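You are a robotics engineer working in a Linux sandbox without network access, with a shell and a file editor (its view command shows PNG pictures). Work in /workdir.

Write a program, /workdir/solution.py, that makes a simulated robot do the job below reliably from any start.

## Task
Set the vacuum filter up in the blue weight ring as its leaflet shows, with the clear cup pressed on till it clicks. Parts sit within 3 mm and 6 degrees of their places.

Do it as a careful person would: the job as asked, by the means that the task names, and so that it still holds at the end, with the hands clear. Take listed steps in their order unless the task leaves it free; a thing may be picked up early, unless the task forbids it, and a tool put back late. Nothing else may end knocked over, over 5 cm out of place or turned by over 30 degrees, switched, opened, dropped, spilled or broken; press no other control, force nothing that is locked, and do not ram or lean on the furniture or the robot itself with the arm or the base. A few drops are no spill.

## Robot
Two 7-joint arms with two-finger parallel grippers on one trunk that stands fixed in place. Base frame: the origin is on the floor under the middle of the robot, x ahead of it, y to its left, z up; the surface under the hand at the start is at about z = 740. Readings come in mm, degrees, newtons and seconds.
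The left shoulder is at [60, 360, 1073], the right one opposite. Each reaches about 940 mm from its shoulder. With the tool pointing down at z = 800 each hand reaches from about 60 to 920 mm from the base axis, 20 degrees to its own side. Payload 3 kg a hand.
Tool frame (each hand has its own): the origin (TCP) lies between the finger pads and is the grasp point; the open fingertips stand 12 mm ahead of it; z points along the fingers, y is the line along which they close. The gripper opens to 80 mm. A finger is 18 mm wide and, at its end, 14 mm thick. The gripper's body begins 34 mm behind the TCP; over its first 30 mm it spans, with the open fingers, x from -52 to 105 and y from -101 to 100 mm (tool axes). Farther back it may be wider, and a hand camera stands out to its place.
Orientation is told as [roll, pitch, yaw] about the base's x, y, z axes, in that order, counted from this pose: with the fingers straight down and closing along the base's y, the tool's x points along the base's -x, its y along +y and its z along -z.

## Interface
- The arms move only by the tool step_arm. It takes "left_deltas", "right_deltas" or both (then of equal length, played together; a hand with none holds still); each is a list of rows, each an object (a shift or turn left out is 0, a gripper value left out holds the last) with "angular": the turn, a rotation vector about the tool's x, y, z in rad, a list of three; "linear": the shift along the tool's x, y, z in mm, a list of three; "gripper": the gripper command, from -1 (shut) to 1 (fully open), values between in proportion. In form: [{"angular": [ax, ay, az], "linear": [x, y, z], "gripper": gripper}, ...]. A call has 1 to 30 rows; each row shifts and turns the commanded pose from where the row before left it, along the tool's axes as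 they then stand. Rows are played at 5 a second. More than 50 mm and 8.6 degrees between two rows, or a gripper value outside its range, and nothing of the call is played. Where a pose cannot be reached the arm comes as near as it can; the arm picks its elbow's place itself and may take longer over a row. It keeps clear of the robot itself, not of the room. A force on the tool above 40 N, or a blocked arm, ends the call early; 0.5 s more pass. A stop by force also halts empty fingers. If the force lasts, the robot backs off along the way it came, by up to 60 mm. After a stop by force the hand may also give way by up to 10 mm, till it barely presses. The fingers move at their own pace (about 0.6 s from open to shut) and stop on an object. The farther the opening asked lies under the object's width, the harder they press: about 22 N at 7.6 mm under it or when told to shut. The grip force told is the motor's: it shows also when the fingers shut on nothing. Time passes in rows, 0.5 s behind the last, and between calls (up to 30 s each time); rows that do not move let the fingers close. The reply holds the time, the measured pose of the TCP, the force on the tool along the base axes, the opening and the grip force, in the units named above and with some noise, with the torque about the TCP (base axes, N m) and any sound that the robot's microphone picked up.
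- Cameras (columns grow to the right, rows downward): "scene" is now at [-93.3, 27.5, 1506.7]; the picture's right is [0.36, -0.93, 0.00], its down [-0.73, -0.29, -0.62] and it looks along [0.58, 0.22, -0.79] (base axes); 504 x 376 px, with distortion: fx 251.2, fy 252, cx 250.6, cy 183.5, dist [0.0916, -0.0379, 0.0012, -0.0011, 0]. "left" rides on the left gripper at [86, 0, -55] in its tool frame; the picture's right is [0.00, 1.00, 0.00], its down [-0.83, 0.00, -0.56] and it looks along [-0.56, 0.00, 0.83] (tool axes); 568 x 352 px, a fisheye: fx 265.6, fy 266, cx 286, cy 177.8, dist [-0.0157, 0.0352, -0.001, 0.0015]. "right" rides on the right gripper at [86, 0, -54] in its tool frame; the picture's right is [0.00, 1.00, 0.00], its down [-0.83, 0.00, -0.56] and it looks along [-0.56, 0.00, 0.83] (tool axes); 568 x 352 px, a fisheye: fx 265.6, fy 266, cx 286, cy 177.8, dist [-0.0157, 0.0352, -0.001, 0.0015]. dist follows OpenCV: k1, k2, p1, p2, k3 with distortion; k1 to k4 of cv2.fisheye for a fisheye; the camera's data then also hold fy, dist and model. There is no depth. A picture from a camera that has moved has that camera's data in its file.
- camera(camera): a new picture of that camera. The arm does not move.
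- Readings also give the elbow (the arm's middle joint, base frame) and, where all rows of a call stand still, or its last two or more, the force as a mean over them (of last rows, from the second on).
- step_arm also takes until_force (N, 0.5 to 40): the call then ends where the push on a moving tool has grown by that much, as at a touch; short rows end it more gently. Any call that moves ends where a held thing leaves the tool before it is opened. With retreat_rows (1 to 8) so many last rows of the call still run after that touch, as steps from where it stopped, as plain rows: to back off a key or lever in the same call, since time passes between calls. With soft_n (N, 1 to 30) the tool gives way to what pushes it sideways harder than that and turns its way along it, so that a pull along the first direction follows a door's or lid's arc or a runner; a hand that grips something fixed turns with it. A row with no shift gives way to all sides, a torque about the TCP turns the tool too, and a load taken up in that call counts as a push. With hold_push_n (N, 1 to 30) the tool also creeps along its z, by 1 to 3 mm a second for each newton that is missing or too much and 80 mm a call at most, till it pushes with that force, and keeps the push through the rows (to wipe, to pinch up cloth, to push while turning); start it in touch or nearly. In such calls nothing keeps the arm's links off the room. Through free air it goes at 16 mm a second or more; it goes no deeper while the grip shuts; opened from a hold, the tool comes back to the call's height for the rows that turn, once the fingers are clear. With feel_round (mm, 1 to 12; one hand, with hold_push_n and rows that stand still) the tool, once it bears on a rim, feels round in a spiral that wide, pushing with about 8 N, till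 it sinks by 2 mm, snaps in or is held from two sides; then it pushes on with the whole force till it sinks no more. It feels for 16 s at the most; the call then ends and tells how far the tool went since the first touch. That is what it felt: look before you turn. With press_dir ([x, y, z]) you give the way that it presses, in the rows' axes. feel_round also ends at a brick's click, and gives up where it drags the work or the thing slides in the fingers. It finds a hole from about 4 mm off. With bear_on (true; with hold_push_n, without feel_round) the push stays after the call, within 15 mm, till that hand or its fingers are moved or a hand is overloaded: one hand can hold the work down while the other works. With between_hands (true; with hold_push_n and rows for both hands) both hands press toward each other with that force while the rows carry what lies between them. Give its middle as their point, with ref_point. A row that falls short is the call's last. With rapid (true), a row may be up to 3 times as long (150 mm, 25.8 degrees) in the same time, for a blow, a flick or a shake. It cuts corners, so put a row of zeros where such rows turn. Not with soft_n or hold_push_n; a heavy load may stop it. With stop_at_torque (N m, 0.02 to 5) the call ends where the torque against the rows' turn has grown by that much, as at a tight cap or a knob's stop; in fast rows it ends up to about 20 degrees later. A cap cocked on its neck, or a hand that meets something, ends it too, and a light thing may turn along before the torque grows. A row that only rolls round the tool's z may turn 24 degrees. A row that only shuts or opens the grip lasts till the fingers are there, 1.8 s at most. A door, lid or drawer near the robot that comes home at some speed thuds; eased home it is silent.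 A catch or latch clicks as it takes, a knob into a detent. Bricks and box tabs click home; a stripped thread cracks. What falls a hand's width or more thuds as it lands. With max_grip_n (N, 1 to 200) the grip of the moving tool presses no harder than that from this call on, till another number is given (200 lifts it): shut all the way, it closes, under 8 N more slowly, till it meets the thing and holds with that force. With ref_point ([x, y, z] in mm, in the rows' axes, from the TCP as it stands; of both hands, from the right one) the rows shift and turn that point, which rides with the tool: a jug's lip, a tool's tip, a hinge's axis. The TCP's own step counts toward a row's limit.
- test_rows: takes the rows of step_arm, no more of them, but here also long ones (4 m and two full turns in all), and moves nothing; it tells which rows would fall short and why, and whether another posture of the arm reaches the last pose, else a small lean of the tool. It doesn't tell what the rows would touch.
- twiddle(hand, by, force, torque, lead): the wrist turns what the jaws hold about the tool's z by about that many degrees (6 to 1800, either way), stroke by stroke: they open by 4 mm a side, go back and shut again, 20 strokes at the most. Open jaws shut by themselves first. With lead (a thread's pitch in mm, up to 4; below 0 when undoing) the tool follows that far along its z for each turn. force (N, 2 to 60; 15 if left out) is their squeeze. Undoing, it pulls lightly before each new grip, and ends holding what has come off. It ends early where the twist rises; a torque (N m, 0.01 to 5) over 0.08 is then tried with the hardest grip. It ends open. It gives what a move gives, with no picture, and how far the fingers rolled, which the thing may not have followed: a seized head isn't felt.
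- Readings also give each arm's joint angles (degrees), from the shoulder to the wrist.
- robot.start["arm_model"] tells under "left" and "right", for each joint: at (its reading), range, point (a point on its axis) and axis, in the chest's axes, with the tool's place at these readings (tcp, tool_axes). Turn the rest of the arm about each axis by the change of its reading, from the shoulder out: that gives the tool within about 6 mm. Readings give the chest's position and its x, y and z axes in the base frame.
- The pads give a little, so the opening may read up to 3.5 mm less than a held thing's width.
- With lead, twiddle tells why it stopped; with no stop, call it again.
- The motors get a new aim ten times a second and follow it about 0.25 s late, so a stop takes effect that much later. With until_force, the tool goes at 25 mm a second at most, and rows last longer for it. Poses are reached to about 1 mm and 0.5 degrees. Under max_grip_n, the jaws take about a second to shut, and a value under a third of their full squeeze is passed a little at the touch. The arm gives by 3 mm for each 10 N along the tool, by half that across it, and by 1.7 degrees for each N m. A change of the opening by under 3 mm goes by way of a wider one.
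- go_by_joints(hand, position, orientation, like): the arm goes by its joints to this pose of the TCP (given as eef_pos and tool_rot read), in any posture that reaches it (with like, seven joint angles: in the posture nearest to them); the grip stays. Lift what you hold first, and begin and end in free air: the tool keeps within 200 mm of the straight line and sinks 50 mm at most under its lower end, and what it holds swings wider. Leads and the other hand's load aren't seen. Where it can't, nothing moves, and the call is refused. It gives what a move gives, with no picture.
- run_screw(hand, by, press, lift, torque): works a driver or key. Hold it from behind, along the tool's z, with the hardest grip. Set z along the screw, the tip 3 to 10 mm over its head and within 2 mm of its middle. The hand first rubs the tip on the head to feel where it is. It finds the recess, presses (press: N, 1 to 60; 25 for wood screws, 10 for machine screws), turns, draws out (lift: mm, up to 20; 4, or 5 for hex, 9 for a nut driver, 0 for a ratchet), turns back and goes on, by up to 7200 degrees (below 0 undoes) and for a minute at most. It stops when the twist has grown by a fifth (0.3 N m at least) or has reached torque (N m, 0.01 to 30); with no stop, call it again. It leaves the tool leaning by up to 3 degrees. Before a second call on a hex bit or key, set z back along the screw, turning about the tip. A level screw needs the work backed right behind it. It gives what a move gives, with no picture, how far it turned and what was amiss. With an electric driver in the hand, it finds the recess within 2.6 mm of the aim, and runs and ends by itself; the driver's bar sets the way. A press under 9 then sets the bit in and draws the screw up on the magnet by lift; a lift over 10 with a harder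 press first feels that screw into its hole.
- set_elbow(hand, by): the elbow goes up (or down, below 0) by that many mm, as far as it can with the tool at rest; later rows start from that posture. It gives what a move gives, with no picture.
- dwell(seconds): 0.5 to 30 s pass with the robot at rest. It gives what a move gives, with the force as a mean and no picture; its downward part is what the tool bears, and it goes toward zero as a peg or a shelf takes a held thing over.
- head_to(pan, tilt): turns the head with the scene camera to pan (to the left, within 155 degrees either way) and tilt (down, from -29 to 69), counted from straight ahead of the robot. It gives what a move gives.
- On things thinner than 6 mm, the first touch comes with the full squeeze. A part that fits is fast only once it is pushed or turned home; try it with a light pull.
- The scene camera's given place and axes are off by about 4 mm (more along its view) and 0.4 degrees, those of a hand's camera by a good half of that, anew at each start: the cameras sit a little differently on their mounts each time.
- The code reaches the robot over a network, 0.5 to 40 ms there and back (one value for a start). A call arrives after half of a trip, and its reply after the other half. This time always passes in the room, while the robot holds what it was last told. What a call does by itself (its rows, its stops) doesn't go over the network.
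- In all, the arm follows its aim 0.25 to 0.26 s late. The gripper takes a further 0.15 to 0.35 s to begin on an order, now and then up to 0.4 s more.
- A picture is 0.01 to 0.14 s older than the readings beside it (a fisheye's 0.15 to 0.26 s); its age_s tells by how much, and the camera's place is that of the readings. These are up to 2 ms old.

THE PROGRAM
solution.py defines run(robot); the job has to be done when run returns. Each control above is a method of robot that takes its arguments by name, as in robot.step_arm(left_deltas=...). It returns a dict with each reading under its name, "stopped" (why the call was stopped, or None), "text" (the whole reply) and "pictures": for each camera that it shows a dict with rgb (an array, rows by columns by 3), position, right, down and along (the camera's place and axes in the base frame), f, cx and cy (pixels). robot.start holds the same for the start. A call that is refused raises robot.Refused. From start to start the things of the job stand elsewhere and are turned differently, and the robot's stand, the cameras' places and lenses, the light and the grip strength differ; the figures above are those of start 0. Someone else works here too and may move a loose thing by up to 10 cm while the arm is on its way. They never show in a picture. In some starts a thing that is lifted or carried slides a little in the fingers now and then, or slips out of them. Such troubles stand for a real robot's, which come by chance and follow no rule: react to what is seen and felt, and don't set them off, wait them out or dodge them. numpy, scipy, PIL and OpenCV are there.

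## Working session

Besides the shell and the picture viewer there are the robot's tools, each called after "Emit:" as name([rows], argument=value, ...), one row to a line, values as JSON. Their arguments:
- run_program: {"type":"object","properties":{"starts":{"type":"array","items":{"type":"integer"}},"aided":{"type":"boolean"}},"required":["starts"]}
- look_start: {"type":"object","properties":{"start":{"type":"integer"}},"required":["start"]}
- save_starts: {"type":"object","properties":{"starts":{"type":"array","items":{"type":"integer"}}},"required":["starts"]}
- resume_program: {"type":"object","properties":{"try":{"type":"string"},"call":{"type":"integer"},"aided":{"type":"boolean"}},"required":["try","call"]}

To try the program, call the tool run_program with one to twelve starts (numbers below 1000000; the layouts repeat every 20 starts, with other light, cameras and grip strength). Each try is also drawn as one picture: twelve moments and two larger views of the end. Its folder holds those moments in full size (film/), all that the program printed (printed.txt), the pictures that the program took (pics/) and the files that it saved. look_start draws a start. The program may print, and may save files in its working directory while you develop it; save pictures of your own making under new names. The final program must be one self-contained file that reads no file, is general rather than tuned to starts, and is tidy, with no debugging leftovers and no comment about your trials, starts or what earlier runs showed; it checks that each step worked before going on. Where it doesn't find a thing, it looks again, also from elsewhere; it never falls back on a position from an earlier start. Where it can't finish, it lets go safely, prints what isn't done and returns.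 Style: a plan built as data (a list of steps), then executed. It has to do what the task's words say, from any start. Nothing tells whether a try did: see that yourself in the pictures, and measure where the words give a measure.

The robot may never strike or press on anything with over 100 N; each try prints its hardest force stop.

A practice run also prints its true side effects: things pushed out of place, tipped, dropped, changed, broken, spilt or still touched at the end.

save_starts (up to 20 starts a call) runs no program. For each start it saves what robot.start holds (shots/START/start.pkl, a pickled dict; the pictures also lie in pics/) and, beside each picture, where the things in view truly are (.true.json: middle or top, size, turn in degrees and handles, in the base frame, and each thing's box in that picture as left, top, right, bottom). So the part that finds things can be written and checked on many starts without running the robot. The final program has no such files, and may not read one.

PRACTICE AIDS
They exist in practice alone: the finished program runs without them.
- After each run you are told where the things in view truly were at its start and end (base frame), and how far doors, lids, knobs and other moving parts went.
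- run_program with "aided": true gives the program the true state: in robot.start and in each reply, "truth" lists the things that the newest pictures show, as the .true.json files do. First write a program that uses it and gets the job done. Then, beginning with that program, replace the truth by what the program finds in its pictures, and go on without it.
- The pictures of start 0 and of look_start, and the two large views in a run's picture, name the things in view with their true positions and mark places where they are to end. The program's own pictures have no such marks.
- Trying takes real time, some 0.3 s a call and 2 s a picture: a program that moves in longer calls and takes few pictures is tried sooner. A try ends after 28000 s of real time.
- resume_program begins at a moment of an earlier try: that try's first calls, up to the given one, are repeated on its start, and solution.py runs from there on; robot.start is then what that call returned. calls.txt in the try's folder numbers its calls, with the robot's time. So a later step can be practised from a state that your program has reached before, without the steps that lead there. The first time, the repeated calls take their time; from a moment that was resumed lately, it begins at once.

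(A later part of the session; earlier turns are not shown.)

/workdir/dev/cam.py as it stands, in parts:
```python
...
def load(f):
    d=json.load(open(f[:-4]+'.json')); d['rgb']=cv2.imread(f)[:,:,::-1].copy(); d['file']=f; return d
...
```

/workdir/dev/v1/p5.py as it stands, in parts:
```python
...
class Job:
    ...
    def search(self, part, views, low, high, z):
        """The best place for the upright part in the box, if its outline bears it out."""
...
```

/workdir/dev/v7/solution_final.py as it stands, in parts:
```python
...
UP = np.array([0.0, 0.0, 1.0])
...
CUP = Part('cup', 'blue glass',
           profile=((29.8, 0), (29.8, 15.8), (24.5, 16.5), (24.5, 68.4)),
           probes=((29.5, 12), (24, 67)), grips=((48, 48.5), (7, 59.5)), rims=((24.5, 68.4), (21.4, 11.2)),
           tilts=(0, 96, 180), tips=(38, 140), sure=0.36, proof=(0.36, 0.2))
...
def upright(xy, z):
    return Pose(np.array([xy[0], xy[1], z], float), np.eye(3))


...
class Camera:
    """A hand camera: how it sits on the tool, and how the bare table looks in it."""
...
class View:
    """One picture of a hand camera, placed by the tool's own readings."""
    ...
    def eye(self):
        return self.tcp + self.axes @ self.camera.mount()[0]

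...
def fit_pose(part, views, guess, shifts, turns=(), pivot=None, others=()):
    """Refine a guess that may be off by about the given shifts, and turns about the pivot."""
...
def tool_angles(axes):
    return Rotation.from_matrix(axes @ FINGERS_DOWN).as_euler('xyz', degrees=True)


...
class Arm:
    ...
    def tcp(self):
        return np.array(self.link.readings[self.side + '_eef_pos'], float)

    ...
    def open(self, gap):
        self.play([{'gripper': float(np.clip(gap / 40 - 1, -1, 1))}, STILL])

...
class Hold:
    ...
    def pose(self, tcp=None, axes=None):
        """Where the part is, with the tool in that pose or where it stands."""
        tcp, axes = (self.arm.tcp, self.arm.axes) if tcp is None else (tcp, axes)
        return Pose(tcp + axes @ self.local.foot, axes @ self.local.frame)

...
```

View /tmp/m.png

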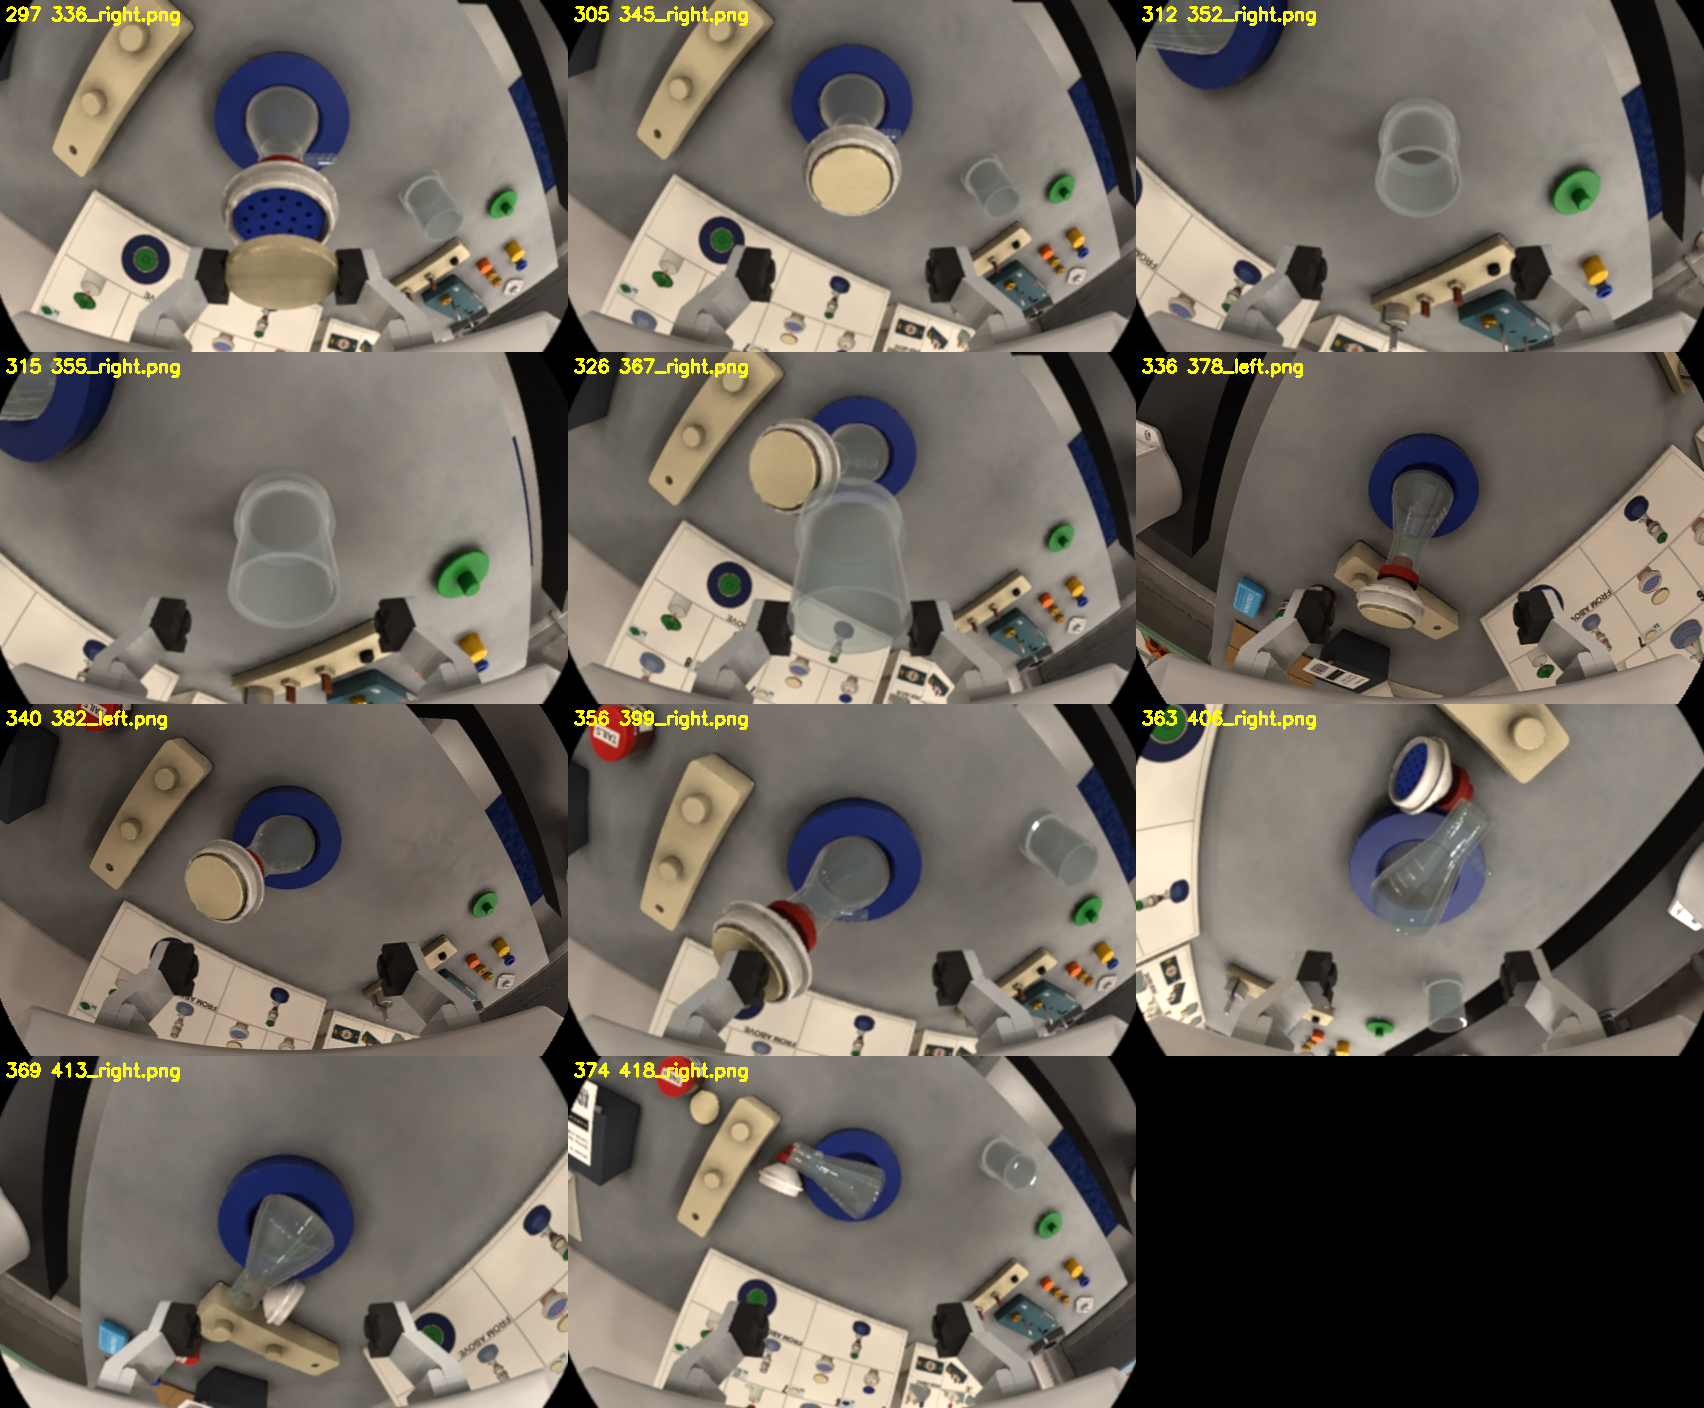

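```bash
cd /workdir; sed -n '140,330p' solution.py
```

```text
    clicks: bool = False
    covered: bool = False   # hidden by the next part, and safe as long as the one under it is


PLAN = [
    Step(FLASK, onto=RING, seat=8, push=5),
    Step(BUNG, onto=FLASK, seat=90, push=6),
    Step(BASE, onto=BUNG, seat=-7, push=6),
    Step(SIEVE, onto=BASE, seat=53, push=3, covered=True),
    Step(DISC, onto=BASE, seat=57, push=3),
    Step(CUP, onto=BASE, seat=51, push=12, clicks=True),
    Step(LID, onto=CUP, seat=61, push=4),
]


# -------------------------------------------------------------------------------------- geometry

@dataclass
class Pose:
    """Where a part is: the middle of its foot, and its axes (the third is the one it is round about)."""
    foot: np.ndarray
    frame: np.ndarray

    @property
    def axis(self):
        return self.frame[:, 2]

    @property
    def tilt(self):
        return angle_between(self.axis, UP)

    def at(self, height):
        return self.foot + height * self.axis

    def place(self, points):
        return self.foot + points @ self.frame.T

    def shifted(self, by):
        return Pose(self.foot + by, self.frame)

    def spun(self, angle):
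        return Pose(self.foot, self.frame @ leaning(0, angle))


def unit(v):
    return v / (np.linalg.norm(v, axis=-1, keepdims=True) + 1e-12)


def angle_between(a, b):
    return float(np.degrees(np.arccos(np.clip(np.dot(unit(a), unit(b)), -1, 1))))


def heading_of(v):
    return float(np.degrees(np.arctan2(v[1], v[0])))


def turn(rotvec):
    return Rotation.from_rotvec(rotvec, degrees=True).as_matrix()


def ramp(value, low, high):
    return np.clip((value - low) / (high - low), 0, 1)


def upright(xy, z):
    return Pose(np.array([xy[0], xy[1], z], float), np.eye(3))


def leaning(tilt, heading):
    """Axes whose third leans from the vertical toward the heading, and whose second is level."""
    (ct, ch), (st, sh) = np.cos(np.radians([tilt, heading])), np.sin(np.radians([tilt, heading]))
    return np.array([[ch * ct, -sh, ch * st], [sh * ct, ch, sh * st], [-st, 0, ct]])


# --------------------------------------------------------------------------------- the pictures

class Camera:
    """A hand camera: how it sits on the tool, and how the bare table looks in it."""
    PLACE = np.array([85.7, 0.0, -54.0])
    AXES = Rotation.from_euler('xyz', [-34.2, 0, 90], degrees=True).as_matrix()

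    def __init__(self):
        self.error = np.zeros(6)
        self.table_rgb = None

    def mount(self):
        return self.PLACE + self.error[:3], self.AXES @ turn(self.error[3:])


class View:
    """One picture of a hand camera, placed by the tool's own readings."""

    def __init__(self, camera, picture, tcp, axes, gap):
        self.camera, self.lens, self.tcp, self.axes, self.gap = camera, picture, tcp, axes, gap
        self.rgb = picture['rgb'].astype(np.float32) + 4
        self.clear = self._clear_of_hand()
        if camera.table_rgb is None:
            camera.table_rgb = self._table_colour()
        red, green, blue = np.moveaxis(self.rgb / camera.table_rgb, -1, 0)
        self.slopes = self._slopes(np.dstack([red - green, blue - green, (red + green + blue) / 3]))
        red, green, blue = np.moveaxis(np.log(cv2.GaussianBlur(self.rgb, (0, 0), 0.9) / camera.table_rgb), -1, 0)
        self.tones = red - green, blue - green, (red + green + blue) / 3

    @property
    def eye(self):
        return self.tcp + self.axes @ self.camera.mount()[0]

    def project(self, points):
        place, axes = self.camera.mount()
        ray = ((points - self.tcp) @ self.axes - place) @ axes
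        off = np.hypot(ray[..., 0], ray[..., 1]) + 1e-9
        theta = np.minimum(np.arctan2(off, ray[..., 2]), 1.5)
        scale = theta * np.polyval([*self.lens['dist'][3::-1], 1], theta ** 2) / off
        return np.stack([self.lens['f'] * scale * ray[..., 0] + self.lens['cx'],
                         self.lens['fy'] * scale * ray[..., 1] + self.lens['cy']], -1)

    @staticmethod
    def sample(image, pixels):
        pixels = pixels.astype(np.float32)
        return cv2.remap(image, pixels[..., 0], pixels[..., 1], cv2.INTER_LINEAR)

    def lookup(self, image, points):
        return ndimage.map_coordinates(image, self.project(points).T[::-1], order=0)

    def _clear_of_hand(self):
        """1 where the picture shows the room, 0 on the hand itself and beyond the lens's rim."""
        rows, cols = np.indices(self.rgb.shape[:2])
        clear = (np.hypot(cols - self.lens['cx'], rows - self.lens['cy']) < 288) & (rows < 325)
        clear = clear.astype(np.uint8)
        for side in (-1, 1):
            inner = self.gap / 2 - 3
            corners = np.array([(x, side * y, z) for x in (-13, 14)
                                for y, z in ((inner, 15), (inner + 24, 15), (inner, -40), (125, -30))])
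            hull = cv2.convexHull(self.project(self.tcp + corners @ self.axes.T).round().astype(np.int32))
            cv2.fillConvexPoly(clear, hull, 0)
        return clear.astype(np.float32)

    def _slopes(self, image):
        """The image's gradients across and down, in units of each channel's grain."""
        smooth = cv2.GaussianBlur(image, (0, 0), 0.9)
        slopes = [cv2.Sobel(smooth, -1, 1, 0), cv2.Sobel(smooth, -1, 0, 1)]
        grain = 2.5 * np.percentile(np.abs(slopes[0][self.clear > 0]), 35, axis=0).astype(np.float32) + 1e-3
        return [slope / grain for slope in slopes]

    def _table_colour(self):
        """The mean of the grey pixels that lie around the hand on the table's plane."""
        pixels = self.project(grid_points(self.tcp[:2] - 200, self.tcp[:2] + 200, 4, TABLE))
        colours = self.sample(cv2.blur(self.rgb, (5, 5)), pixels)[self.sample(self.clear, pixels) > 0.99]
        logs = np.log(colours)
        middle = np.median(logs[np.ptp(logs, axis=1) < 0.35], axis=0)
        for spread in (0.06, 0.03):
            middle = logs[(np.ptp(logs - middle, axis=1) < spread) & (abs(logs - middle).mean(1) < 0.25)].mean(0)
        return np.exp(middle).astype(np.float32)

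    def shows(self, colour):
        """For each pixel, how much it looks like that colour (about 0 to 1)."""
        rg, bg, light = self.tones
        if colour == 'blue':
            return ramp(bg, 0.2, 0.45) * ramp(bg - rg, 0.3, 0.6) * ramp(bg + rg, -0.2, 0.0)
        if colour == 'red':
            return ramp(rg, 0.35, 0.7) * ramp(bg, -0.7, -0.5)
        if colour == 'green':
            return ramp(-rg, 0.15, 0.45) * ramp(-bg, 0.15, 0.4)
        if colour == 'cream':
            return ramp(np.hypot(rg - 0.07, bg + 0.19), 0.11, 0.06) * ramp(light, -0.1, 0.6)
        if colour == 'white':
            return ramp(np.hypot(rg - 0.02, bg + 0.03), 0.09, 0.05) * ramp(light, -0.1, 0.4)
        if colour == 'paper':
            return ramp(abs(rg), 0.16, 0.12) * ramp(abs(bg), 0.19, 0.15) * ramp(light, -0.1, 0.1)
        if colour == 'table':
            return ramp(np.hypot(rg, bg), 0.07, 0.045) * ramp(light, -0.9, -0.7) * ramp(light, 0.5, 0.4)
        tint = {'green glass': (-0.085, -0.028), 'blue glass': (-0.042, 0.01)}[colour]
        along = (rg * tint[0] + bg * tint[1]) / np.dot(tint, tint)
        return np.clip(along, 0, 1) * ramp(np.hypot(rg - tint[0], bg - tint[1]), 0.075, 0.03) * ramp(light, -0.7, -0.45)


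def grid_points(low, high, step, z):
    xs, ys = np.meshgrid(np.arange(low[0], high[0], step), np.arange(low[1], high[1], step), indexing='ij')
    return np.dstack([xs, ys, np.full(xs.shape, z)])


def disc_mean(image, outer, inner=-1.0, order=0):
    """The mean of an image over a disc or an annulus around each cell (radii in cells).

    With order 2 the image holds doubled gradient angles, and the mean tells how well they run round the cell.
    """
    span = np.arange(-int(outer) - 1, int(outer) + 2)
    spoke = span[:, None] + 1j * span
    kernel = ramp(abs(spoke), outer + 0.5, outer - 0.5) * ramp(abs(spoke), inner - 0.5, inner + 0.5)
    kernel = kernel / kernel.sum() * np.exp(-1j * order * np.angle(spoke))
    return signal.fftconvolve(image, kernel if order else kernel.real, 'same').real
```

```bash
cd /workdir; sed -n '330,692p' solution.py; cat dev/p9.py dev/mk.sh dev/fin.py dev/ed.py
```

```text
    return signal.fftconvolve(image, kernel if order else kernel.real, 'same').real


def likely_places(part, views, z, low, high, step=2.5):
    """Places in the box where the colours and round edges suit the part, upright with its foot at z: best first."""
    border = int(part.radius / step) + 5
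    low, high = np.subtract(low, border * step), np.add(high, border * step)
    total = weight = 0.0
    for view in views:
        shown = view.shows(part.colour).astype(np.float32)
        seen, score = [], 0.0
        for radius, height in part.probes:
            pixels = view.project(grid_points(low, high, step, z + height))
            clear = view.sample(view.clear, pixels)
            layer = view.sample(shown, pixels) * clear
            if not seen:
                band = (radius + 12) / step, (radius + 4) / step
                score = -disc_mean(layer, *band) / (disc_mean(clear, *band) + 0.02)
            seen.append(disc_mean(clear, radius / step))
            slopes = np.gradient(view.sample(view.tones[2], pixels))
            doubled = (slopes[0] + 1j * slopes[1]) ** 2
            rounded = disc_mean(clear * doubled / (abs(doubled) + 2e-4), radius / step + 0.7, radius / step - 0.7, 2)
            inside = disc_mean(layer, (radius - 1) / step) / (seen[-1] + 0.02)
            score = score + (inside + ndimage.maximum_filter(rounded, 2)) / len(part.probes)
        trust = ramp(np.mean(seen, axis=0), 0.6, 0.95)
        total, weight = total + trust * score, weight + trust
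    score = total / np.maximum(weight, 1.0)
    best = (score == ndimage.maximum_filter(score, 13)) & (score > 0.1)
    cells = border + np.argwhere(best[border:-border, border:-border])
    return sorted(((float(score[tuple(cell)]), low + step * cell) for cell in cells), key=lambda place: -place[0])


# --------------------------------------------------------------------------- fitting the outline

def blocked(part, pose, points, eye, both_ways=False):
    """Whether the part lies on the sight line in front of each point (or, both ways, also behind it)."""
    toward = unit(eye - points)
    reach = np.hypot(part.radius, part.height / 2)
    nearest = np.sum((part.middle(pose) - points) * toward, axis=1)
    steps = nearest[:, None] + np.arange(-reach, reach, 1.0)
    inside = part.distance(pose, points[:, None] + steps[..., None] * toward[:, None]) < -0.3
    return np.any(inside & (both_ways | (steps > 0)), axis=1)


def edge_points(part, pose, view, others):
    """The points of the part at which the view should show an edge, with their tangents (part's frame)."""
    eye = view.eye
    local = (eye - pose.foot) @ pose.frame
    spacing = max(1.5, np.linalg.norm(local) / 110)
    points, tangents, outer = [], [], []
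    for number, (radius, height) in enumerate(part.profile + part.rims):
        angles = np.linspace(0, 2 * np.pi, int(2 * np.pi * radius / spacing) + 4, endpoint=False)
        cos, sin = np.cos(angles), np.sin(angles)
        points += [np.column_stack([radius * cos, radius * sin, np.full(len(cos), height)])]
        tangents += [np.column_stack([-sin, cos, 0 * cos])]
        outer += [number < len(part.profile)] * len(cos)
    for (r0, h0), (r1, h1) in zip(part.profile, part.profile[1:]):
        graze = (r0 + (r1 - r0) * (local[2] - h0) / (h1 - h0 + 1e-9)) / (np.hypot(*local[:2]) + 1e-9)
        count = int(np.hypot(r1 - r0, h1 - h0) / spacing)
        for side in (-1, 1) if abs(graze) < 1 and count else ():
            angle = np.arctan2(local[1], local[0]) + side * np.arccos(graze)
            start, end = (np.array([r * np.cos(angle), r * np.sin(angle), h]) for r, h in ((r0, h0), (r1, h1)))
            points += [start + np.outer((np.arange(count) + 0.5) / count, end - start)]
            tangents += [np.tile(unit(end - start), (count, 1))]
            outer += [True] * count
    points, tangents, outer = np.vstack(points), np.vstack(tangents), np.array(outer)
    world = pose.place(points)
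    keep = (view.lookup(view.clear, world) > 0) & (world[:, 2] > TABLE - 1)
    keep[outer] &= ~blocked(part, pose, world[outer], eye, both_ways=True)
    if 'glass' not in part.colour:
        keep[~outer] &= ~blocked(part, pose, world[~outer], eye)
    for other, other_pose in others:
        keep &= ~blocked(other, other_pose, world, eye)
    return points[keep], tangents[keep]


def edge_pixels(pose, view, points, tangents):
    """Where edge points lie in the picture, and their normals there."""
    pixels = view.project(pose.place(points))
    return pixels, unit(view.project(pose.place(points + 0.1 * tangents)) - pixels)[:, ::-1] * [1, -1]


def edge_strength(view, pixels, normals, offsets):
    """How clearly an edge crosses each normal at each offset, in units of the picture's grain."""
    spots = pixels[:, None] + offsets[None, :, None] * normals[:, None]
    across, down = (view.sample(slope, spots) for slope in view.slopes)
    nx, ny = normals[:, 0, None, None], normals[:, 1, None, None]
    strength = np.linalg.norm(across * nx + down * ny, axis=-1) - np.linalg.norm(across * ny - down * nx, axis=-1)
    return np.maximum(strength, 0) * view.sample(view.clear, spots)


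@dataclass
class Fit:
    pose: Pose
    support: float      # the share of the outline that lies on an edge of the pictures
    points: int


def align(part, views, pose_of, count, others=()):
    """Lay the part's outline on the pictures' edges; pose_of turns `count` standard scores into a pose."""
    def measure(scores, offsets):
        strengths, gains = [np.zeros((0, len(offsets)))], [np.zeros((0, count))]
        for view in views:
            pose = pose_of(scores)
            points, tangents = edge_points(part, pose, view, others)
            if len(points) < 8:
                continue
            pixels, normals = edge_pixels(pose, view, points, tangents)
            strengths.append(edge_strength(view, pixels, normals, offsets))
            moved = [view.project(pose_of(scores + 0.01 * step).place(points)) for step in np.eye(count)]
            gains.append(100 * np.sum((np.array(moved) - pixels) * normals, axis=-1).T)
        return np.vstack(strengths), np.vstack(gains)

    scores, support = np.zeros(count), np.zeros(0)
    draws = np.random.default_rng(0).uniform(-2, 2, (1000 * min(count, 4), count))
    for spread, blur in ((1.0, 2.0), (0.35, 1.0), (0.12, 0.5)):
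        offsets = np.arange(-40, 40.1, 0.5)
        strength, gain = measure(scores, offsets)
        if not len(gain):
            return Fit(pose_of(scores), 0.0, 0)
        merit = ndimage.gaussian_filter1d(np.log1p(strength / 3), blur, axis=1)
        cells = np.clip(np.round(2 * spread * gain @ draws.T).astype(int) + 80, 0, 160)
        tried = scores + spread * draws
        scores = tried[np.argmax(np.take_along_axis(merit, cells, axis=1).mean(0) - 0.004 * np.sum(tried ** 2, axis=1))]
    for width in (2.5, 2.0, 1.5, 1.5):
        offsets = np.arange(-width, width + 0.01, 0.25)
        strength, gain = measure(scores, offsets)
        peak = strength.argmax(axis=1)
        crest = strength ** 2 * (abs(offsets - offsets[peak, None]) < 0.6)
        found = crest @ offsets / (crest.sum(axis=1) + 1e-9)
        clarity = ramp(strength.max(axis=1, initial=0), 1.5, 4) * (abs(offsets[peak]) < width)
        step = np.zeros(count)
        for _ in range(5):
            weight = clarity / (1 + ((found - gain @ step) / 0.6) ** 2)
            normal = gain.T @ (weight[:, None] * gain) + np.eye(count)
            step = np.linalg.solve(normal, gain.T @ (weight * found) - scores)
        scores = scores + step
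        support = clarity * ramp(abs(found - gain @ step), 1.4, 0.7)
    return Fit(pose_of(scores), float(support.sum() / max(len(support), 30)), len(support))


def fit_pose(part, views, guess, shifts, turns=(), pivot=None, others=()):
    """Refine a guess that may be off by about the given shifts, and turns about the pivot."""
    shifts, turns = np.reshape(shifts, (-1, 3)), np.reshape(turns, (-1, 3))
    pivot = guess.foot if pivot is None else pivot

    def pose_of(scores):
        rotation = turn(scores[len(shifts):] @ turns)
        return Pose(pivot + rotation @ (guess.foot - pivot) + scores[:len(shifts)] @ shifts, rotation @ guess.frame)

    return align(part, views, pose_of, len(shifts) + len(turns), others)


def sideways(amount):
    return amount * np.eye(3)[:2]


def calibrate(camera, views, guess):
    """Find how the camera sits on the tool from views of the ring at several turns and heights."""
    def pose_of(scores):
        camera.error = scores[2:] * [2, 2, 2, 0.2, 0.2, 0.2]
        return guess.shifted(scores[:2] @ sideways(3))

    return align(RING, views, pose_of, 8)


def resting(part, xy, frame):
    """The pose in which the part, so turned, touches the table with its middle over the spot."""
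    pose = Pose(np.r_[xy, 0] - part.height / 2 * frame[:, 2], frame)
    return pose.shifted((TABLE - part.lowest(pose)) * UP)


def at_rest(part, pose):
    """The pose in which the part rests on the table, the ring or its stand, if the measured one is nearly that."""
    pose = part.plain(pose)
    ways = [*product(part.tilts, (0, RING.height)), (0, part.rest)]
    for tilt, rise in sorted(ways, key=lambda way: abs(way[0] - pose.tilt)):
        if abs(tilt - pose.tilt) < 9 and abs(part.lowest(pose) - TABLE - rise) < 3:
            frame = pose.frame @ turn([0, tilt - pose.tilt, 0])
            return resting(part, part.middle(pose)[:2], frame).shifted(rise * UP)
    return upright(pose.foot, pose.foot[2]) if pose.tilt < 2.5 else pose


def likeness_fields(part, view):
    """The blurred share of the part's colour; and its gradient with the edges' doubled directions."""
    shown = cv2.GaussianBlur(view.shows(part.colour).astype(np.float32), (0, 0), 2.5)
    doubled = np.sum((view.slopes[0] + 1j * view.slopes[1]) ** 2, axis=-1)
    doubled = ndimage.gaussian_filter(doubled / (abs(doubled) + 12), 2.0)
    edges = np.dstack([*np.gradient(6 * shown)[::-1], doubled.real, doubled.imag]) * view.clear[..., None]
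    return shown, edges.astype(np.float32)


def best_shift(part, views, fields, pose, shifts):
    """Slide the part's outline over the views; return the best score and the pose that has it."""
    score = np.zeros(len(shifts))
    core = np.array([pose.at(height) for _, height in part.probes])
    for view, (shown, edges) in zip(views, fields):
        points, tangents = edge_points(part, pose.shifted(shifts.mean(0)), view, ())
        if len(points) >= 20:
            some = np.linspace(0, len(points) - 1, 40).astype(int)
            nx, ny = edge_pixels(pose, view, points[some], tangents[some])[1].T
            e = view.sample(edges, view.project(shifts[:, None] + pose.place(points[some]))).transpose(2, 0, 1)
            score += np.mean(abs(e[0] * nx + e[1] * ny) + e[2] * (nx ** 2 - ny ** 2) + e[3] * 2 * nx * ny, axis=1)
            score += 0.5 * view.sample(shown, view.project(shifts[:, None] + core)).mean(axis=1)
    return score.max(), pose.shifted(shifts[score.argmax()])


def refit(part, views, pose, others, spread=2.0):
    """Refine a pose: along the table if the part lies as it does on a table, else in every way."""
    settled = abs(part.lowest(pose) - TABLE) < 0.01 and min(abs(pose.tilt - tilt) for tilt in part.tilts) < 0.01
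    if settled or pose.tilt < 0.01:
        return fit_pose(part, views, pose, sideways(spread), 2 * spread * UP, part.middle(pose), others)
    return fit_pose(part, views, pose, spread * np.eye(3), 2 * spread * pose.frame.T[:2], part.middle(pose), others)


def any_pose(part, views, spot, rises, others, possible):
    """The best possible fit near the spot, with the part lying in any way on the table or about a rise higher."""
    fields = [likeness_fields(part, view) for view in views]

    def best_guesses(tilts, heights, count):
        shifts = np.vstack([grid_points((-27, -27), (28, 28), 3, height).reshape(-1, 3) for height in heights])
        guesses = [best_shift(part, views, fields, resting(part, spot, leaning(tilt, heading)), shifts)
                   for tilt in tilts
                   for heading in np.linspace(0, 360, max(1, round(24 * np.sin(np.radians(tilt)))), endpoint=False)]
        return [pose for _, pose in sorted(guesses, key=lambda guess: -guess[0])[:count]]

    settled = [pose for tilt in part.tilts for pose in best_guesses([tilt], [0], 2)] + best_guesses([0], [part.rest], 1)
    fits = [(0.1, refit(part, views, pose, others, 3)) for pose in settled]
    fits += [(0.0, fit_pose(part, views, pose, 3 * np.eye(3), 6 * pose.frame.T[:2], part.middle(pose), others))
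             for pose in best_guesses(range(0, 91 if part.flat else 181, 15), rises, 6)]
    fits = [(bonus + fit.support, fit) for bonus, fit in fits
            if fit.points >= 90 and part.lowest(fit.pose) > TABLE - 2 and possible(fit.pose)]
    return max(fits, key=lambda entry: entry[0], default=(0, None))[1]


def colour_share(part, views, pose):
    """How much of the part's colour the views show where it is thought to be."""
    points = part.hull(pose)
    points += 0.3 * (part.middle(pose) - points)
    shown = sum(view.lookup(view.shows(part.colour) * view.clear, points).sum() for view in views)
    return shown / (sum(view.lookup(view.clear, points).sum() for view in views) + 1)


# ------------------------------------------------------------------------------ what is in the way

class Clutter:
    """The things on the table that are no parts of the filter, as a field of distances."""
    LOW, HIGH, STEP = np.array([100.0, -700.0]), np.array([1050.0, 700.0]), 5.0
    LOW_THINGS, PEG_RADIUS, LEAFLET_HEIGHT, LEAFLET_SLOPE = 88, 12, 275, 1.8

    def __init__(self, views, places):
        cells = grid_points(self.LOW, self.HIGH, self.STEP, TABLE)
        spots = np.array([pose.foot for pose in places.values()])
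        bare = [self._bare_table(view, spots) for view in views]
        self.front = spots[:, 0].min() - 40
        self.heights = self._carve(views, bare, cells, on_table=cells[..., 0] > self.front)
        self.stand = upright(places[SIEVE].foot, TABLE).spun(heading_of(places[BASE].foot - places[DISC].foot))
        self._outline_known(places, cells)
        self._raise_leaflets(views, bare, cells)
        levels = np.arange(0, self.LEAFLET_HEIGHT + 60, self.STEP)
        free = levels >= self.heights[..., None]
        outside, inside = ndimage.distance_transform_edt(free), ndimage.distance_transform_edt(~free)
        self.distances = self.STEP * (outside - np.maximum(inside - 1, 0))

    @staticmethod
    def _bare_table(view, spots):
        """The smooth grey regions of the picture that lie around the given spots."""
        light = cv2.GaussianBlur(view.tones[2], (0, 0), 0.7)
        smooth = (view.shows('table') * view.clear > 0.5) & (np.hypot(*np.gradient(light)) < 0.022)
        regions, count = ndimage.label(ndimage.binary_opening(smooth, iterations=2))
        around = np.vstack([grid_points(spot[:2] - 80, spot[:2] + 80, 8, TABLE).reshape(-1, 3) for spot in spots])
        hits = np.bincount(view.lookup(regions, around), minlength=count + 1)
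        hits[0] = 0
        return ndimage.binary_dilation((hits > 0.3 * hits.max())[regions], np.ones((3, 3))).astype(np.float32)

    def _carve(self, views, bare, cells, on_table):
        """Each cell stands as high as no view sees bare table through it."""
        heights, standing = np.zeros(cells.shape[:2]), on_table.copy()
        for height in range(4, self.LOW_THINGS, 8):
            seen = [view.lookup(mask, cells[standing] + height * UP) for view, mask in zip(views, bare)]
            standing[standing] = np.sum(seen, axis=0) == 0
            heights[standing] = height + 4
        return heights * ndimage.binary_opening(heights > 0, np.ones((3, 3)))

    def _outline_known(self, places, cells):
        """Clear the parts away, and give the stand and its pegs their true shape."""
        off = {part: np.linalg.norm(cells[..., :2] - pose.foot[:2], axis=-1) for part, pose in places.items()}
        off_stand = STAND.distance(self.stand, cells + STAND.height / 2 * UP)
        self.heights[np.any([off[part] < part.radius + 20 for part in places] + [off_stand < 32], axis=0)] = 0
        self.heights[off_stand < 2] = STAND.height
        for plate in (SIEVE, DISC):
            self.heights[off[plate] < self.PEG_RADIUS] = plate.rest

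    def _raise_leaflets(self, views, bare, cells):
        """Wide white things are leaflets, which lean back from their front edge."""
        white = seen = 0.0
        for view, mask in zip(views, bare):
            pixels = view.project(cells)
            white = white + view.sample((view.shows('paper') * view.clear * (1 - mask)).astype(np.float32), pixels)
            seen = seen + view.sample(view.clear, pixels)
        paper = ndimage.binary_closing((white > 0.5 * seen) & (self.heights > 0), np.ones((3, 15)))
        paper = ndimage.binary_dilation(ndimage.binary_opening(paper, np.ones((4, 30))), np.ones((3, 3)),
                                        iterations=10, mask=self.heights > 44)
        behind = np.maximum.accumulate(paper, axis=0)
        depth = ndimage.maximum_filter1d(np.cumsum(behind, axis=0), 7, axis=1) * self.STEP
        self.heights = np.where(behind, np.minimum(self.LEAFLET_SLOPE * depth, self.LEAFLET_HEIGHT), self.heights)

    def distance(self, points):
        cells = (points - [*self.LOW, TABLE]) / self.STEP
        return ndimage.map_coordinates(self.distances, np.moveaxis(cells, -1, 0), order=1, mode='nearest')


# ------------------------------------------------------------------------------------- the arms

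class Setback(Exception):
    """Something did not go as meant; the step may be tried again."""


STILL = {'linear': [0, 0, 0]}
FINGERS_DOWN = np.diag([-1.0, 1.0, -1.0])


def tool_axes(angles):
    return Rotation.from_euler('xyz', angles, degrees=True).as_matrix() @ FINGERS_DOWN


def tool_angles(axes):
    return Rotation.from_matrix(axes @ FINGERS_DOWN).as_euler('xyz', degrees=True)


def wrapped(angle):
    return (angle + 180) % 360 - 180


def alike(one, other):
    """Whether two poses (tcp, axes) of a tool are much the same."""
    return np.linalg.norm(one[0] - other[0]) < 25 and np.abs(one[1] - other[1]).max() < 0.3


class Link:
    """The robot's controls, with the latest readings and the number of clicks heard."""

    def __init__(self, robot):
        self.robot, self.readings, self.clicks = robot, dict(robot.start), 0

    def call(self, control, **arguments):
        try:
            reply = getattr(self.robot, control)(**arguments)
        except self.robot.Refused as refusal:
            raise Setback(f'{control} was refused: {refusal}') from refusal
        self.readings.update(reply)
        self.clicks += bool(re.search('heard:.*(snap|click)', reply.get('text', '')))
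        return reply


class Arm:
    """One arm with its gripper and camera."""
    UPPER_ARM, FOREARM, WRIST_BACK, WRIST_ASIDE, FINGERTIP = 327.0, 393.0, 207.0, 88.0, 12.0
    FINGER = np.array([(x, y, z) for x in (-9, 0, 9) for y, z in ((0, 12), (14, 12), (16, -4), (25, -18), (34, -30))])
    HOUSING = [(side * x, y, z) for x, z in ((7, -34), (21, -34), (27, -55), (32, -80), (32, -110), (32, -145))
               for side in (-1, 1) for y in np.linspace(-102, 102, 17)]
    FITTINGS = [(x, y, z) for x, z in ((-37, -35), (-53, -35), (-53, -60), (-53, -85), (45, -72), (60, -66),
                                       (73, -54), (95, -40), (109, -68), (90, -86)) for y in (-17, 0, 17)]


# ---- development harness
import pickle, traceback, zlib
np.set_printoptions(precision=1, suppress=True, linewidth=200)
TN={'flask weight ring':RING,'side-arm flask':FLASK,'rubber bung':BUNG,'funnel base':BASE,'sieve plate':SIEVE,'filter disc':DISC,'funnel cup':CUP,'funnel lid':LID}
DEV=dict(truth={},log=[],calls=0,t=0,notes=[],count=None,done=set(),bench=None,rng=None)
NF=[]
def out(*a): NF.append(' '.join(str(x) for x in a))
class Spy:
    def __init__(s,robot): s._r=robot; s.start=robot.start; s.Refused=robot.Refused
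    def __getattr__(s,name):
        f=getattr(s._r,name)
        def g(**k):
            b=DEV['bench']; r=None
            if name=='step_arm' and DEV['count'] is not None and b.hold and 'until_force' not in k:
                key=b.hold.arm.side+'_deltas'; rows=k.get(key,[])
                for i,row in enumerate(rows):
                    DEV['count']-=np.linalg.norm(row.get('linear',[0,0,0]))
                    if DEV['count']<0:
                        DEV['count']=None
                        if i: f(**{key:rows[:i]})
                        r=f(**{key:[dict(row,gripper=min(1,(b.hold.width+16)/40-1))]+[STILL]*4}); out('   INJECT drop',b.hold.part.name,r.get(b.hold.arm.side+'_eef_pos'),[l for l in r['text'].split('\n') if 'heard' in l])
                        r=dict(f(**{key:[{'gripper':-1},STILL]}),stopped='the held thing left the tool'); break
            if r is None: r=f(**k)
            DEV['calls']+=1; DEV['t']=r.get('time_s',DEV['t'])
            t=r.get('truth')
            if t is not None and name=='camera':
                t=t.get('things',t) if isinstance(t,dict) else t
                DEV['all']=t; DEV['truth']={TN[q['name']]:q for q in t if q['name'] in TN}
            if name=='go_by_joints': out('   [call %d] go_by_joints'%DEV['calls'],k['hand'],b.link.readings[k['hand']+'_eef_pos'],b.link.readings[k['hand']+'_joint angles'],'->',r[k['hand']+'_joint angles'])
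            hd=[l for l in r.get('text','').split('\n') if 'heard' in l]
            if hd or (r.get('stopped') and 'as much as was asked' not in str(r['stopped'])): out('   [call %d t %.0f]'%(DEV['calls'],DEV['t']),hd,str(r.get('stopped'))[:70],r.get('left_eef_pos'),r.get('right_eef_pos'))
            return r
        return g
_look=Arm.look
def look(s):
    v=_look(s); DEV['log'].append(dict(tag='',hand=s.side,pic=dict(v.lens),pos=v.tcp,rot=s.link.readings[s.side+'_tool_rot'],gap=v.gap,truth=DEV.get('all',[]),error=s.camera.error.copy(),table=s.camera.table_rgb,call=DEV['calls'],notes=[],places={p.name:(q.foot,q.frame) for p,q in DEV['bench'].places.items()})); return v
Arm.look=look
_init=Bench.__init__
def init(s,robot): DEV['bench']=s; _init(s,robot)
Bench.__init__=init
_close=Arm.close
def close(s):
    _close(s); b=DEV['bench']; part=PLAN[len(b.stack)-1].part; rng=DEV['rng']; DEV['count']=None
    if part not in DEV['done'] and rng.random()<FAULT.get('drop',{}).get(part.name,0):
        DEV['done'].add(part); near=np.linalg.norm(s.tcp[:2]-b.places[RING].foot[:2]); rise=max(0,b.top()+30+(s.tcp[2]-b.places[part].foot[2])-s.tcp[2])
        lo,hi=FAULT.get('where',(0,1)); DEV['count']=10+rng.uniform(lo,hi)*(near+rise)
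Arm.close=close
_let_go=let_go
def let_go(bench):
    h=bench.hold; rng=DEV['rng']; DEV['count']=None
    if FAULT.get('offset') and h.part.name in FAULT['offset'] and ('off',h.part) not in DEV['done']:
        DEV['done'].add(('off',h.part)); d=rng.uniform(*FAULT['offset'][h.part.name]); a=rng.uniform(0,6.28); t=h.arm.tcp+[d*np.cos(a),d*np.sin(a),0]
        h.arm.move(h.arm.tcp+2*UP); h.arm.move(t+2*UP,within=.4); h.arm.feel(t-3*UP,h.arm.axes,3)
        out('   INJECT offset',h.part.name,(h.pose().foot-bench.places[BASE].foot),'tool',(h.pose().foot-bench.places[BASE].foot)@h.arm.axes)
    _let_go(bench)
_set=set_in_place
def set_in_place(bench,step):
    h=bench.hold; rng=DEV['rng']; part=h.part; arm=h.arm
    if ('lay',part) not in DEV['done']:
        DEV['done'].add(('lay',part))
        if rng.random()<FAULT.get('lay',{}).get(part.name,0):
            opts=[]; r=rng.uniform(60+.3*part.radius,62+part.radius) if rng.random()<.7 or part in(BASE,CUP,FLASK) else 55
            for a in rng.uniform(0,6.28,3):
                for z in range(30,120,10):
                    for spin in range(0,360,30):
                        t=h.tool(upright(bench.places[RING].foot[:2]+r*np.array([np.cos(a),np.sin(a)]),TABLE+z).spun(spin))
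                        if bench.clutter.distance(part.hull(h.pose(*t))).min()>3: opts.append((bench.strain(arm,*t,h.opening)+z/3,arm,*t))
            o=bench.best_reachable(opts)
            if o:
                bench.travel(arm,o[2],o[3]); arm.open(h.width+14); arm.play([STILL]*3); out('   INJECT lay',part.name,h.pose().foot,'r %.0f'%r); arm.move(arm.tcp+70*UP); _close(arm)
                DEV['force']=part
                raise Setback('laid by the harness')
    _set(bench,step)
_choose=choose_hold
def choose_hold(bench,step):
    if DEV.pop('force',None) is step.part and FAULT.get('shove') and ways_to_shove(bench,step.part,bench.places[step.part]): return None
    return _choose(bench,step)
def note(tag,part,fit,*more,hold=None):
    o='%4d v%-3d %-8s %-11s'%(DEV['calls'],len(DEV['log'])-1,tag,part.name if part else '')
    t=DEV['truth'].get(part)
    if fit is not None:
        o+=' sup %.2f/%d foot %s tilt %.1f'%(fit.support,fit.points,fit.pose.foot,fit.pose.tilt)
        if t:
            c=np.array(t['centre'],float)
            if part is FLASK: a=np.radians(t['yaw']); c[:2]-=2.5*np.array([np.cos(a),np.sin(a)])
            o+=' err %s ttilt %s'%(fit.pose.at(part.height/2)-c,t['tilt'])
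            if hold is not None: o+=' holderr %s'%(hold.at(part.height/2)-c)
            if tag=='placed': o+=' true %s'%c
        if DEV['log']: DEV['log'][-1]['notes'].append((tag,part.name,fit.pose.foot,fit.pose.frame,None if hold is None else (hold.foot,hold.frame)))
    out(o,*more)
_run=run
def run(robot):
    DEV['rng']=np.random.default_rng(zlib.crc32(robot.start['pictures']['scene']['rgb'].tobytes())+FAULT.get('seed',0))
    try: _run(Spy(robot))
    except Exception: out(traceback.format_exc()); print(traceback.format_exc().splitlines()[-1][:150])
    open('notes.txt','w').write('\n'.join(NF)+'\n')
    pickle.dump(DEV['log'],open('log.pkl','wb'))
cd /workdir; cat dev/p[1-5].py dev/p9.py > solution.py; echo "FAULT=${1:-dict()}" >> solution.py; python3 -c "import ast;ast.parse(open('solution.py').read())"
import re,ast
s=''.join(open(f'/workdir/dev/p{i}.py').read() for i in range(1,6))
s=''.join(l for l in s.splitlines(True) if not re.match(r'\s*(note\(|if option: note\(|DIRECT = )',l))
assert 'note(' not in s and 'DIRECT' not in s
ast.parse(s); open('/workdir/solution.py','w').write(s); print(len(s.splitlines()),'lines; longest',max(map(len,s.splitlines())))
def sub(f,a,b):
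    f='/workdir/dev/'+f+'.py'; s=open(f).read(); assert s.count(a)==1,(f,s.count(a),a); open(f,'w').write(s.replace(a,b))
```

```bash
cd /workdir; cat runs/050_start245/pics/367_right.json; cat > /tmp/slide.py <<'E'
import sys,json,glob,os
sys.path.insert(0,'/workdir/dev/v7')
from solution_final import *
np.set_printoptions(precision=1,suppress=True)
def view(f,cam,gap):
    j=json.load(open(f[:-4]+'.json')); j['rgb']=cv2.imread(f)[...,::-1]
    A=np.array([j['right'],j['down'],j['along']]).T
    axes=A@Camera.AXES.T; tcp=np.array(j['position'])-axes@Camera.PLACE
    return View(cam,j,tcp,axes,gap)
if __name__=='__main__':
    cam=Camera(); d='/workdir/runs/050_start245/pics/'
    v0=view(d+'355_right.png',cam,80); print(v0.tcp,tool_angles(v0.axes))
    v=view(d+'367_right.png',cam,48); print(v.tcp,tool_angles(v.axes))
    for s in range(0,32,4):
        f=fit_pose(CUP,[v],upright(v.tcp,v.tcp[2]-51.5-s),[2*UP,[1,0,0],[0,1,0]],3*np.eye(3)[:2],v.tcp)
        print(s,round(f.support,2),f.pose.foot-v.tcp,round(f.pose.tilt,1))
E
python3 /tmp/slide.py; grep -h "hold " runs/04[0-2]*/notes.txt | head -5; grep -n "note(" dev/p*.py | cut -c1-150
```

```text
{"position": [371.2, -177.3, 1023.9], "right": [-0.6439, 0.765, -0.013], "down": [0.6284, 0.5386, 0.5613], "along": [0.4364, 0.3533, -0.8275], "f": 265.6, "cx": 286.0, "cy": 177.8, "fy": 266.0, "dist": [-0.0157, 0.0352, -0.001, 0.0015], "model": "fisheye", "age_s": 0.224}[394.4  67.4 827.7] [ 0.   0.1 49.8]
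[ 437.2 -122.7  969.8] [-0.7  0.1 40.1]
0 0.19 [ -3.9  -4.9 -52. ] 6.9
4 0.3 [  0.8  -3.2 -58.5] 1.6
8 0.3 [  0.9  -3.2 -58.6] 1.6
12 0.25 [ -2.2  -4.5 -67.6] 3.1
16 0.27 [ -0.3  -4.8 -69.1] 3.5
20 0.69 [  0.1  -4.2 -74.7] 2.8
24 0.69 [  0.1  -4.1 -74.7] 2.8
28 0.69 [  0.2  -4.1 -74.8] 2.7
dev/p4.py:191:        note('sag', None, None, self.side, round(sag), self.twisted, self.tcp)
dev/p5.py:135:                note('unreach', None, None, arm.side, tcp, tool_angles(axes), self.link.readings['text'][:170])
dev/p5.py:212:    note('cal', RING, fit, arm.camera.error)
dev/p5.py:268:    note('identify', part, fit, 'at', spot, 'share %.2f' % share)
dev/p5.py:306:    note('placed', part, fit, 'off', part.middle(fit.pose) - part.middle(seat))
dev/p5.py:320:    note('ring', RING, fit)
dev/p5.py:435:    if option: note('grasp', part, None, 'direct_holds' if DIRECT else 'rough_holds' if option[4].rough else 'righting_holds', option[1]
dev/p5.py:461:        note('look', part, fit)
dev/p5.py:477:        note('gap', part, None, arm.gap)
dev/p5.py:498:    note('slid', hold.part, slid, 'by', slid.pose.foot - pose.foot, hold=pose)
dev/p5.py:499:    note('free', hold.part, free, 'by', free.pose.foot - slid.pose.foot, 'USED' * (fit is free))
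dev/p5.py:525:    note('aside', hold.part, None, tcp, 'tilt %.0f' % hold.pose(tcp, axes).tilt, tool_angles(axes).round(), option[0])
dev/p5.py:573:    note('shove', part, None, 'went', arm.tcp - tcp, bench.link.readings[arm.side + '_ft_force'])
dev/p5.py:588:            note('aside', other, None, 'to make room', option[0])
dev/p5.py:621:    note('target', step.onto, fit)
dev/p5.py:635:    note('down', part, None, 'off', arm.tcp - tcp, touched, 'clicks', bench.link.clicks, 'force', bench.link.readings[arm.side + '_ft_fo
dev/p5.py:683:        note('centre', plate, None, off, option and option[0])
dev/p5.py:742:        note('shove', part, None, 'cost %.0f' % chosen[0], chosen[1].side, chosen[2], tool_angles(chosen[3]).round(), chosen[4])
dev/p5.py:760:            note('setback', None, None, setback)
dev/p9.py:80:def note(tag,part,fit,*more,hold=None):
```

```bash
cd /workdir; python3 - <<'E'
import glob,re
for f in sorted(glob.glob('runs/*/notes.txt')):
    for l in open(f):
        m=re.search(r' slid +(\D+?) +sup ([\d.]+).* by \[(.*?)\]',l)
        if m:
            z=float(m.group(3).split()[-1])
            if z<-3.5 : print(f[5:17],m.group(1),m.group(2),z)
E
sed -n 484,503p dev/p5.py; sed -n 608,642p dev/p5.py; cat dev/sum.sh
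```

```text
020_start48/ lid 0.97 -5.5
020_start57/ bung 0.94 -4.5
021_start63/ lid 0.86 -4.2
026_start41/ lid 0.88 -4.7
026_start48/ funnel base 0.49 -6.6
027_start67/ flask 0.73 -3.7
030_start116 funnel base 0.75 -3.9
031_start102 filter disc 0.66 -5.5
031_start109 lid 0.88 -7.8
032_start105 bung 0.94 -4.7
036_start213 lid 0.79 -6.0
037_start132 lid 0.84 -11.6
037_start135 flask 0.45 -4.3
037_start136 cup 0.26 -5.9

def measure_hold(bench, view, trust):
    """See how the part sits in the fingers: it may have slid down, shifted or turned.

    With trust, a slide is preferred unless the picture clearly shows more.
    """
    hold = bench.hold
    if not hold.is_firm():
        raise Setback(f'the {hold.part.name} has slipped')
    pose, others, (x, y, z) = hold.pose(), bench.others(hold.part), hold.arm.axes.T
    slid = fit_pose(hold.part, [view], pose.shifted(-3 * UP), [3.5 * UP], others=others)
    free = fit_pose(hold.part, [view], slid.pose, [x, 0.7 * y, 2 * z], [4 * y, 1.5 * x], hold.arm.tcp, others)
    moved = np.linalg.norm((free.pose.foot - slid.pose.foot)[:2]) > 1.5 or angle_between(free.pose.axis, pose.axis) > 3
    fit = free if not trust or (moved and free.support > slid.support + 0.1) else slid
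    note('slid', hold.part, slid, 'by', slid.pose.foot - pose.foot, hold=pose)
    note('free', hold.part, free, 'by', free.pose.foot - slid.pose.foot, 'USED' * (fit is free))
    if fit.support > hold.part.sure:
        hold.set_pose(fit.pose)


        tcp[2] += max(0, bench.places[BASE].at(BASE.height)[2] - hold.arm.fingers(tcp, axes, hold.width)[:, 2].min())
    return tcp, axes


def lower_into_place(bench, step, axes, trust, nudge):
    """Line the part up over its seat, nudged along the line of sight, and feel it down; return whether it went in."""
    part, arm = step.part, bench.hold.arm
    entry = 0 if part.flat else bench.top() - bench.seat(step).foot[2]
    tcp, axes = seating_pose(bench, step, axes)
    bench.travel(arm, tcp + (entry + 22) * UP, axes)
    view = arm.look()
    measure_hold(bench, view, trust)
    fit = fit_pose(step.onto, [view], bench.places[step.onto], sideways(1.5), others=bench.others(step.onto))
    note('target', step.onto, fit)
    if fit.points > 40 and fit.support < 0.75 * step.onto.sure:
        raise Setback(f'the {step.onto.name} is no longer where it was')
    if fit.points > 40 and np.linalg.norm((fit.pose.foot - bench.places[RING].foot)[:2]) < 3:
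        bench.places[step.onto] = fit.pose
    tcp, axes = seating_pose(bench, step, axes)
    tcp += nudge * np.cross(axes[:, 1], UP)
    arm.move(tcp + (entry + 4) * UP, axes, 10, within=0.5)
    touched = entry > 12 and arm.feel(tcp + 5 * UP, axes, step.push, 4)
    if entry > 12 and not touched:
        arm.move(tcp + 5 * UP, axes, within=0.5)
    touched = touched or arm.feel(tcp - 6 * UP, axes, step.push, 3)
    if step.clicks and not bench.link.clicks:
        touched |= arm.feel(arm.tcp - 8 * UP, axes, 15, 2)
    note('down', part, None, 'off', arm.tcp - tcp, touched, 'clicks', bench.link.clicks, 'force', bench.link.readings[arm.side + '_ft_force'])
    if step.clicks and bench.link.clicks:
        return True
    if touched and arm.tcp[2] - tcp[2] > 2.5 and not part.flat:
        measure_hold(bench, arm.look(), trust)
        tcp, axes = seating_pose(bench, step, axes)
    return touched and arm.tcp[2] - tcp[2] < 2.5

for d in "$@"; do echo "== $d"; grep -E 'INJECT|held thing|setback|identify|shove|aside|centre|gap  |righting|rough|lean [1-9][0-9]|thud|crash|Error|File' $d/notes.txt | cut -c1-${W:-170} | head -${N:-30}; done
```

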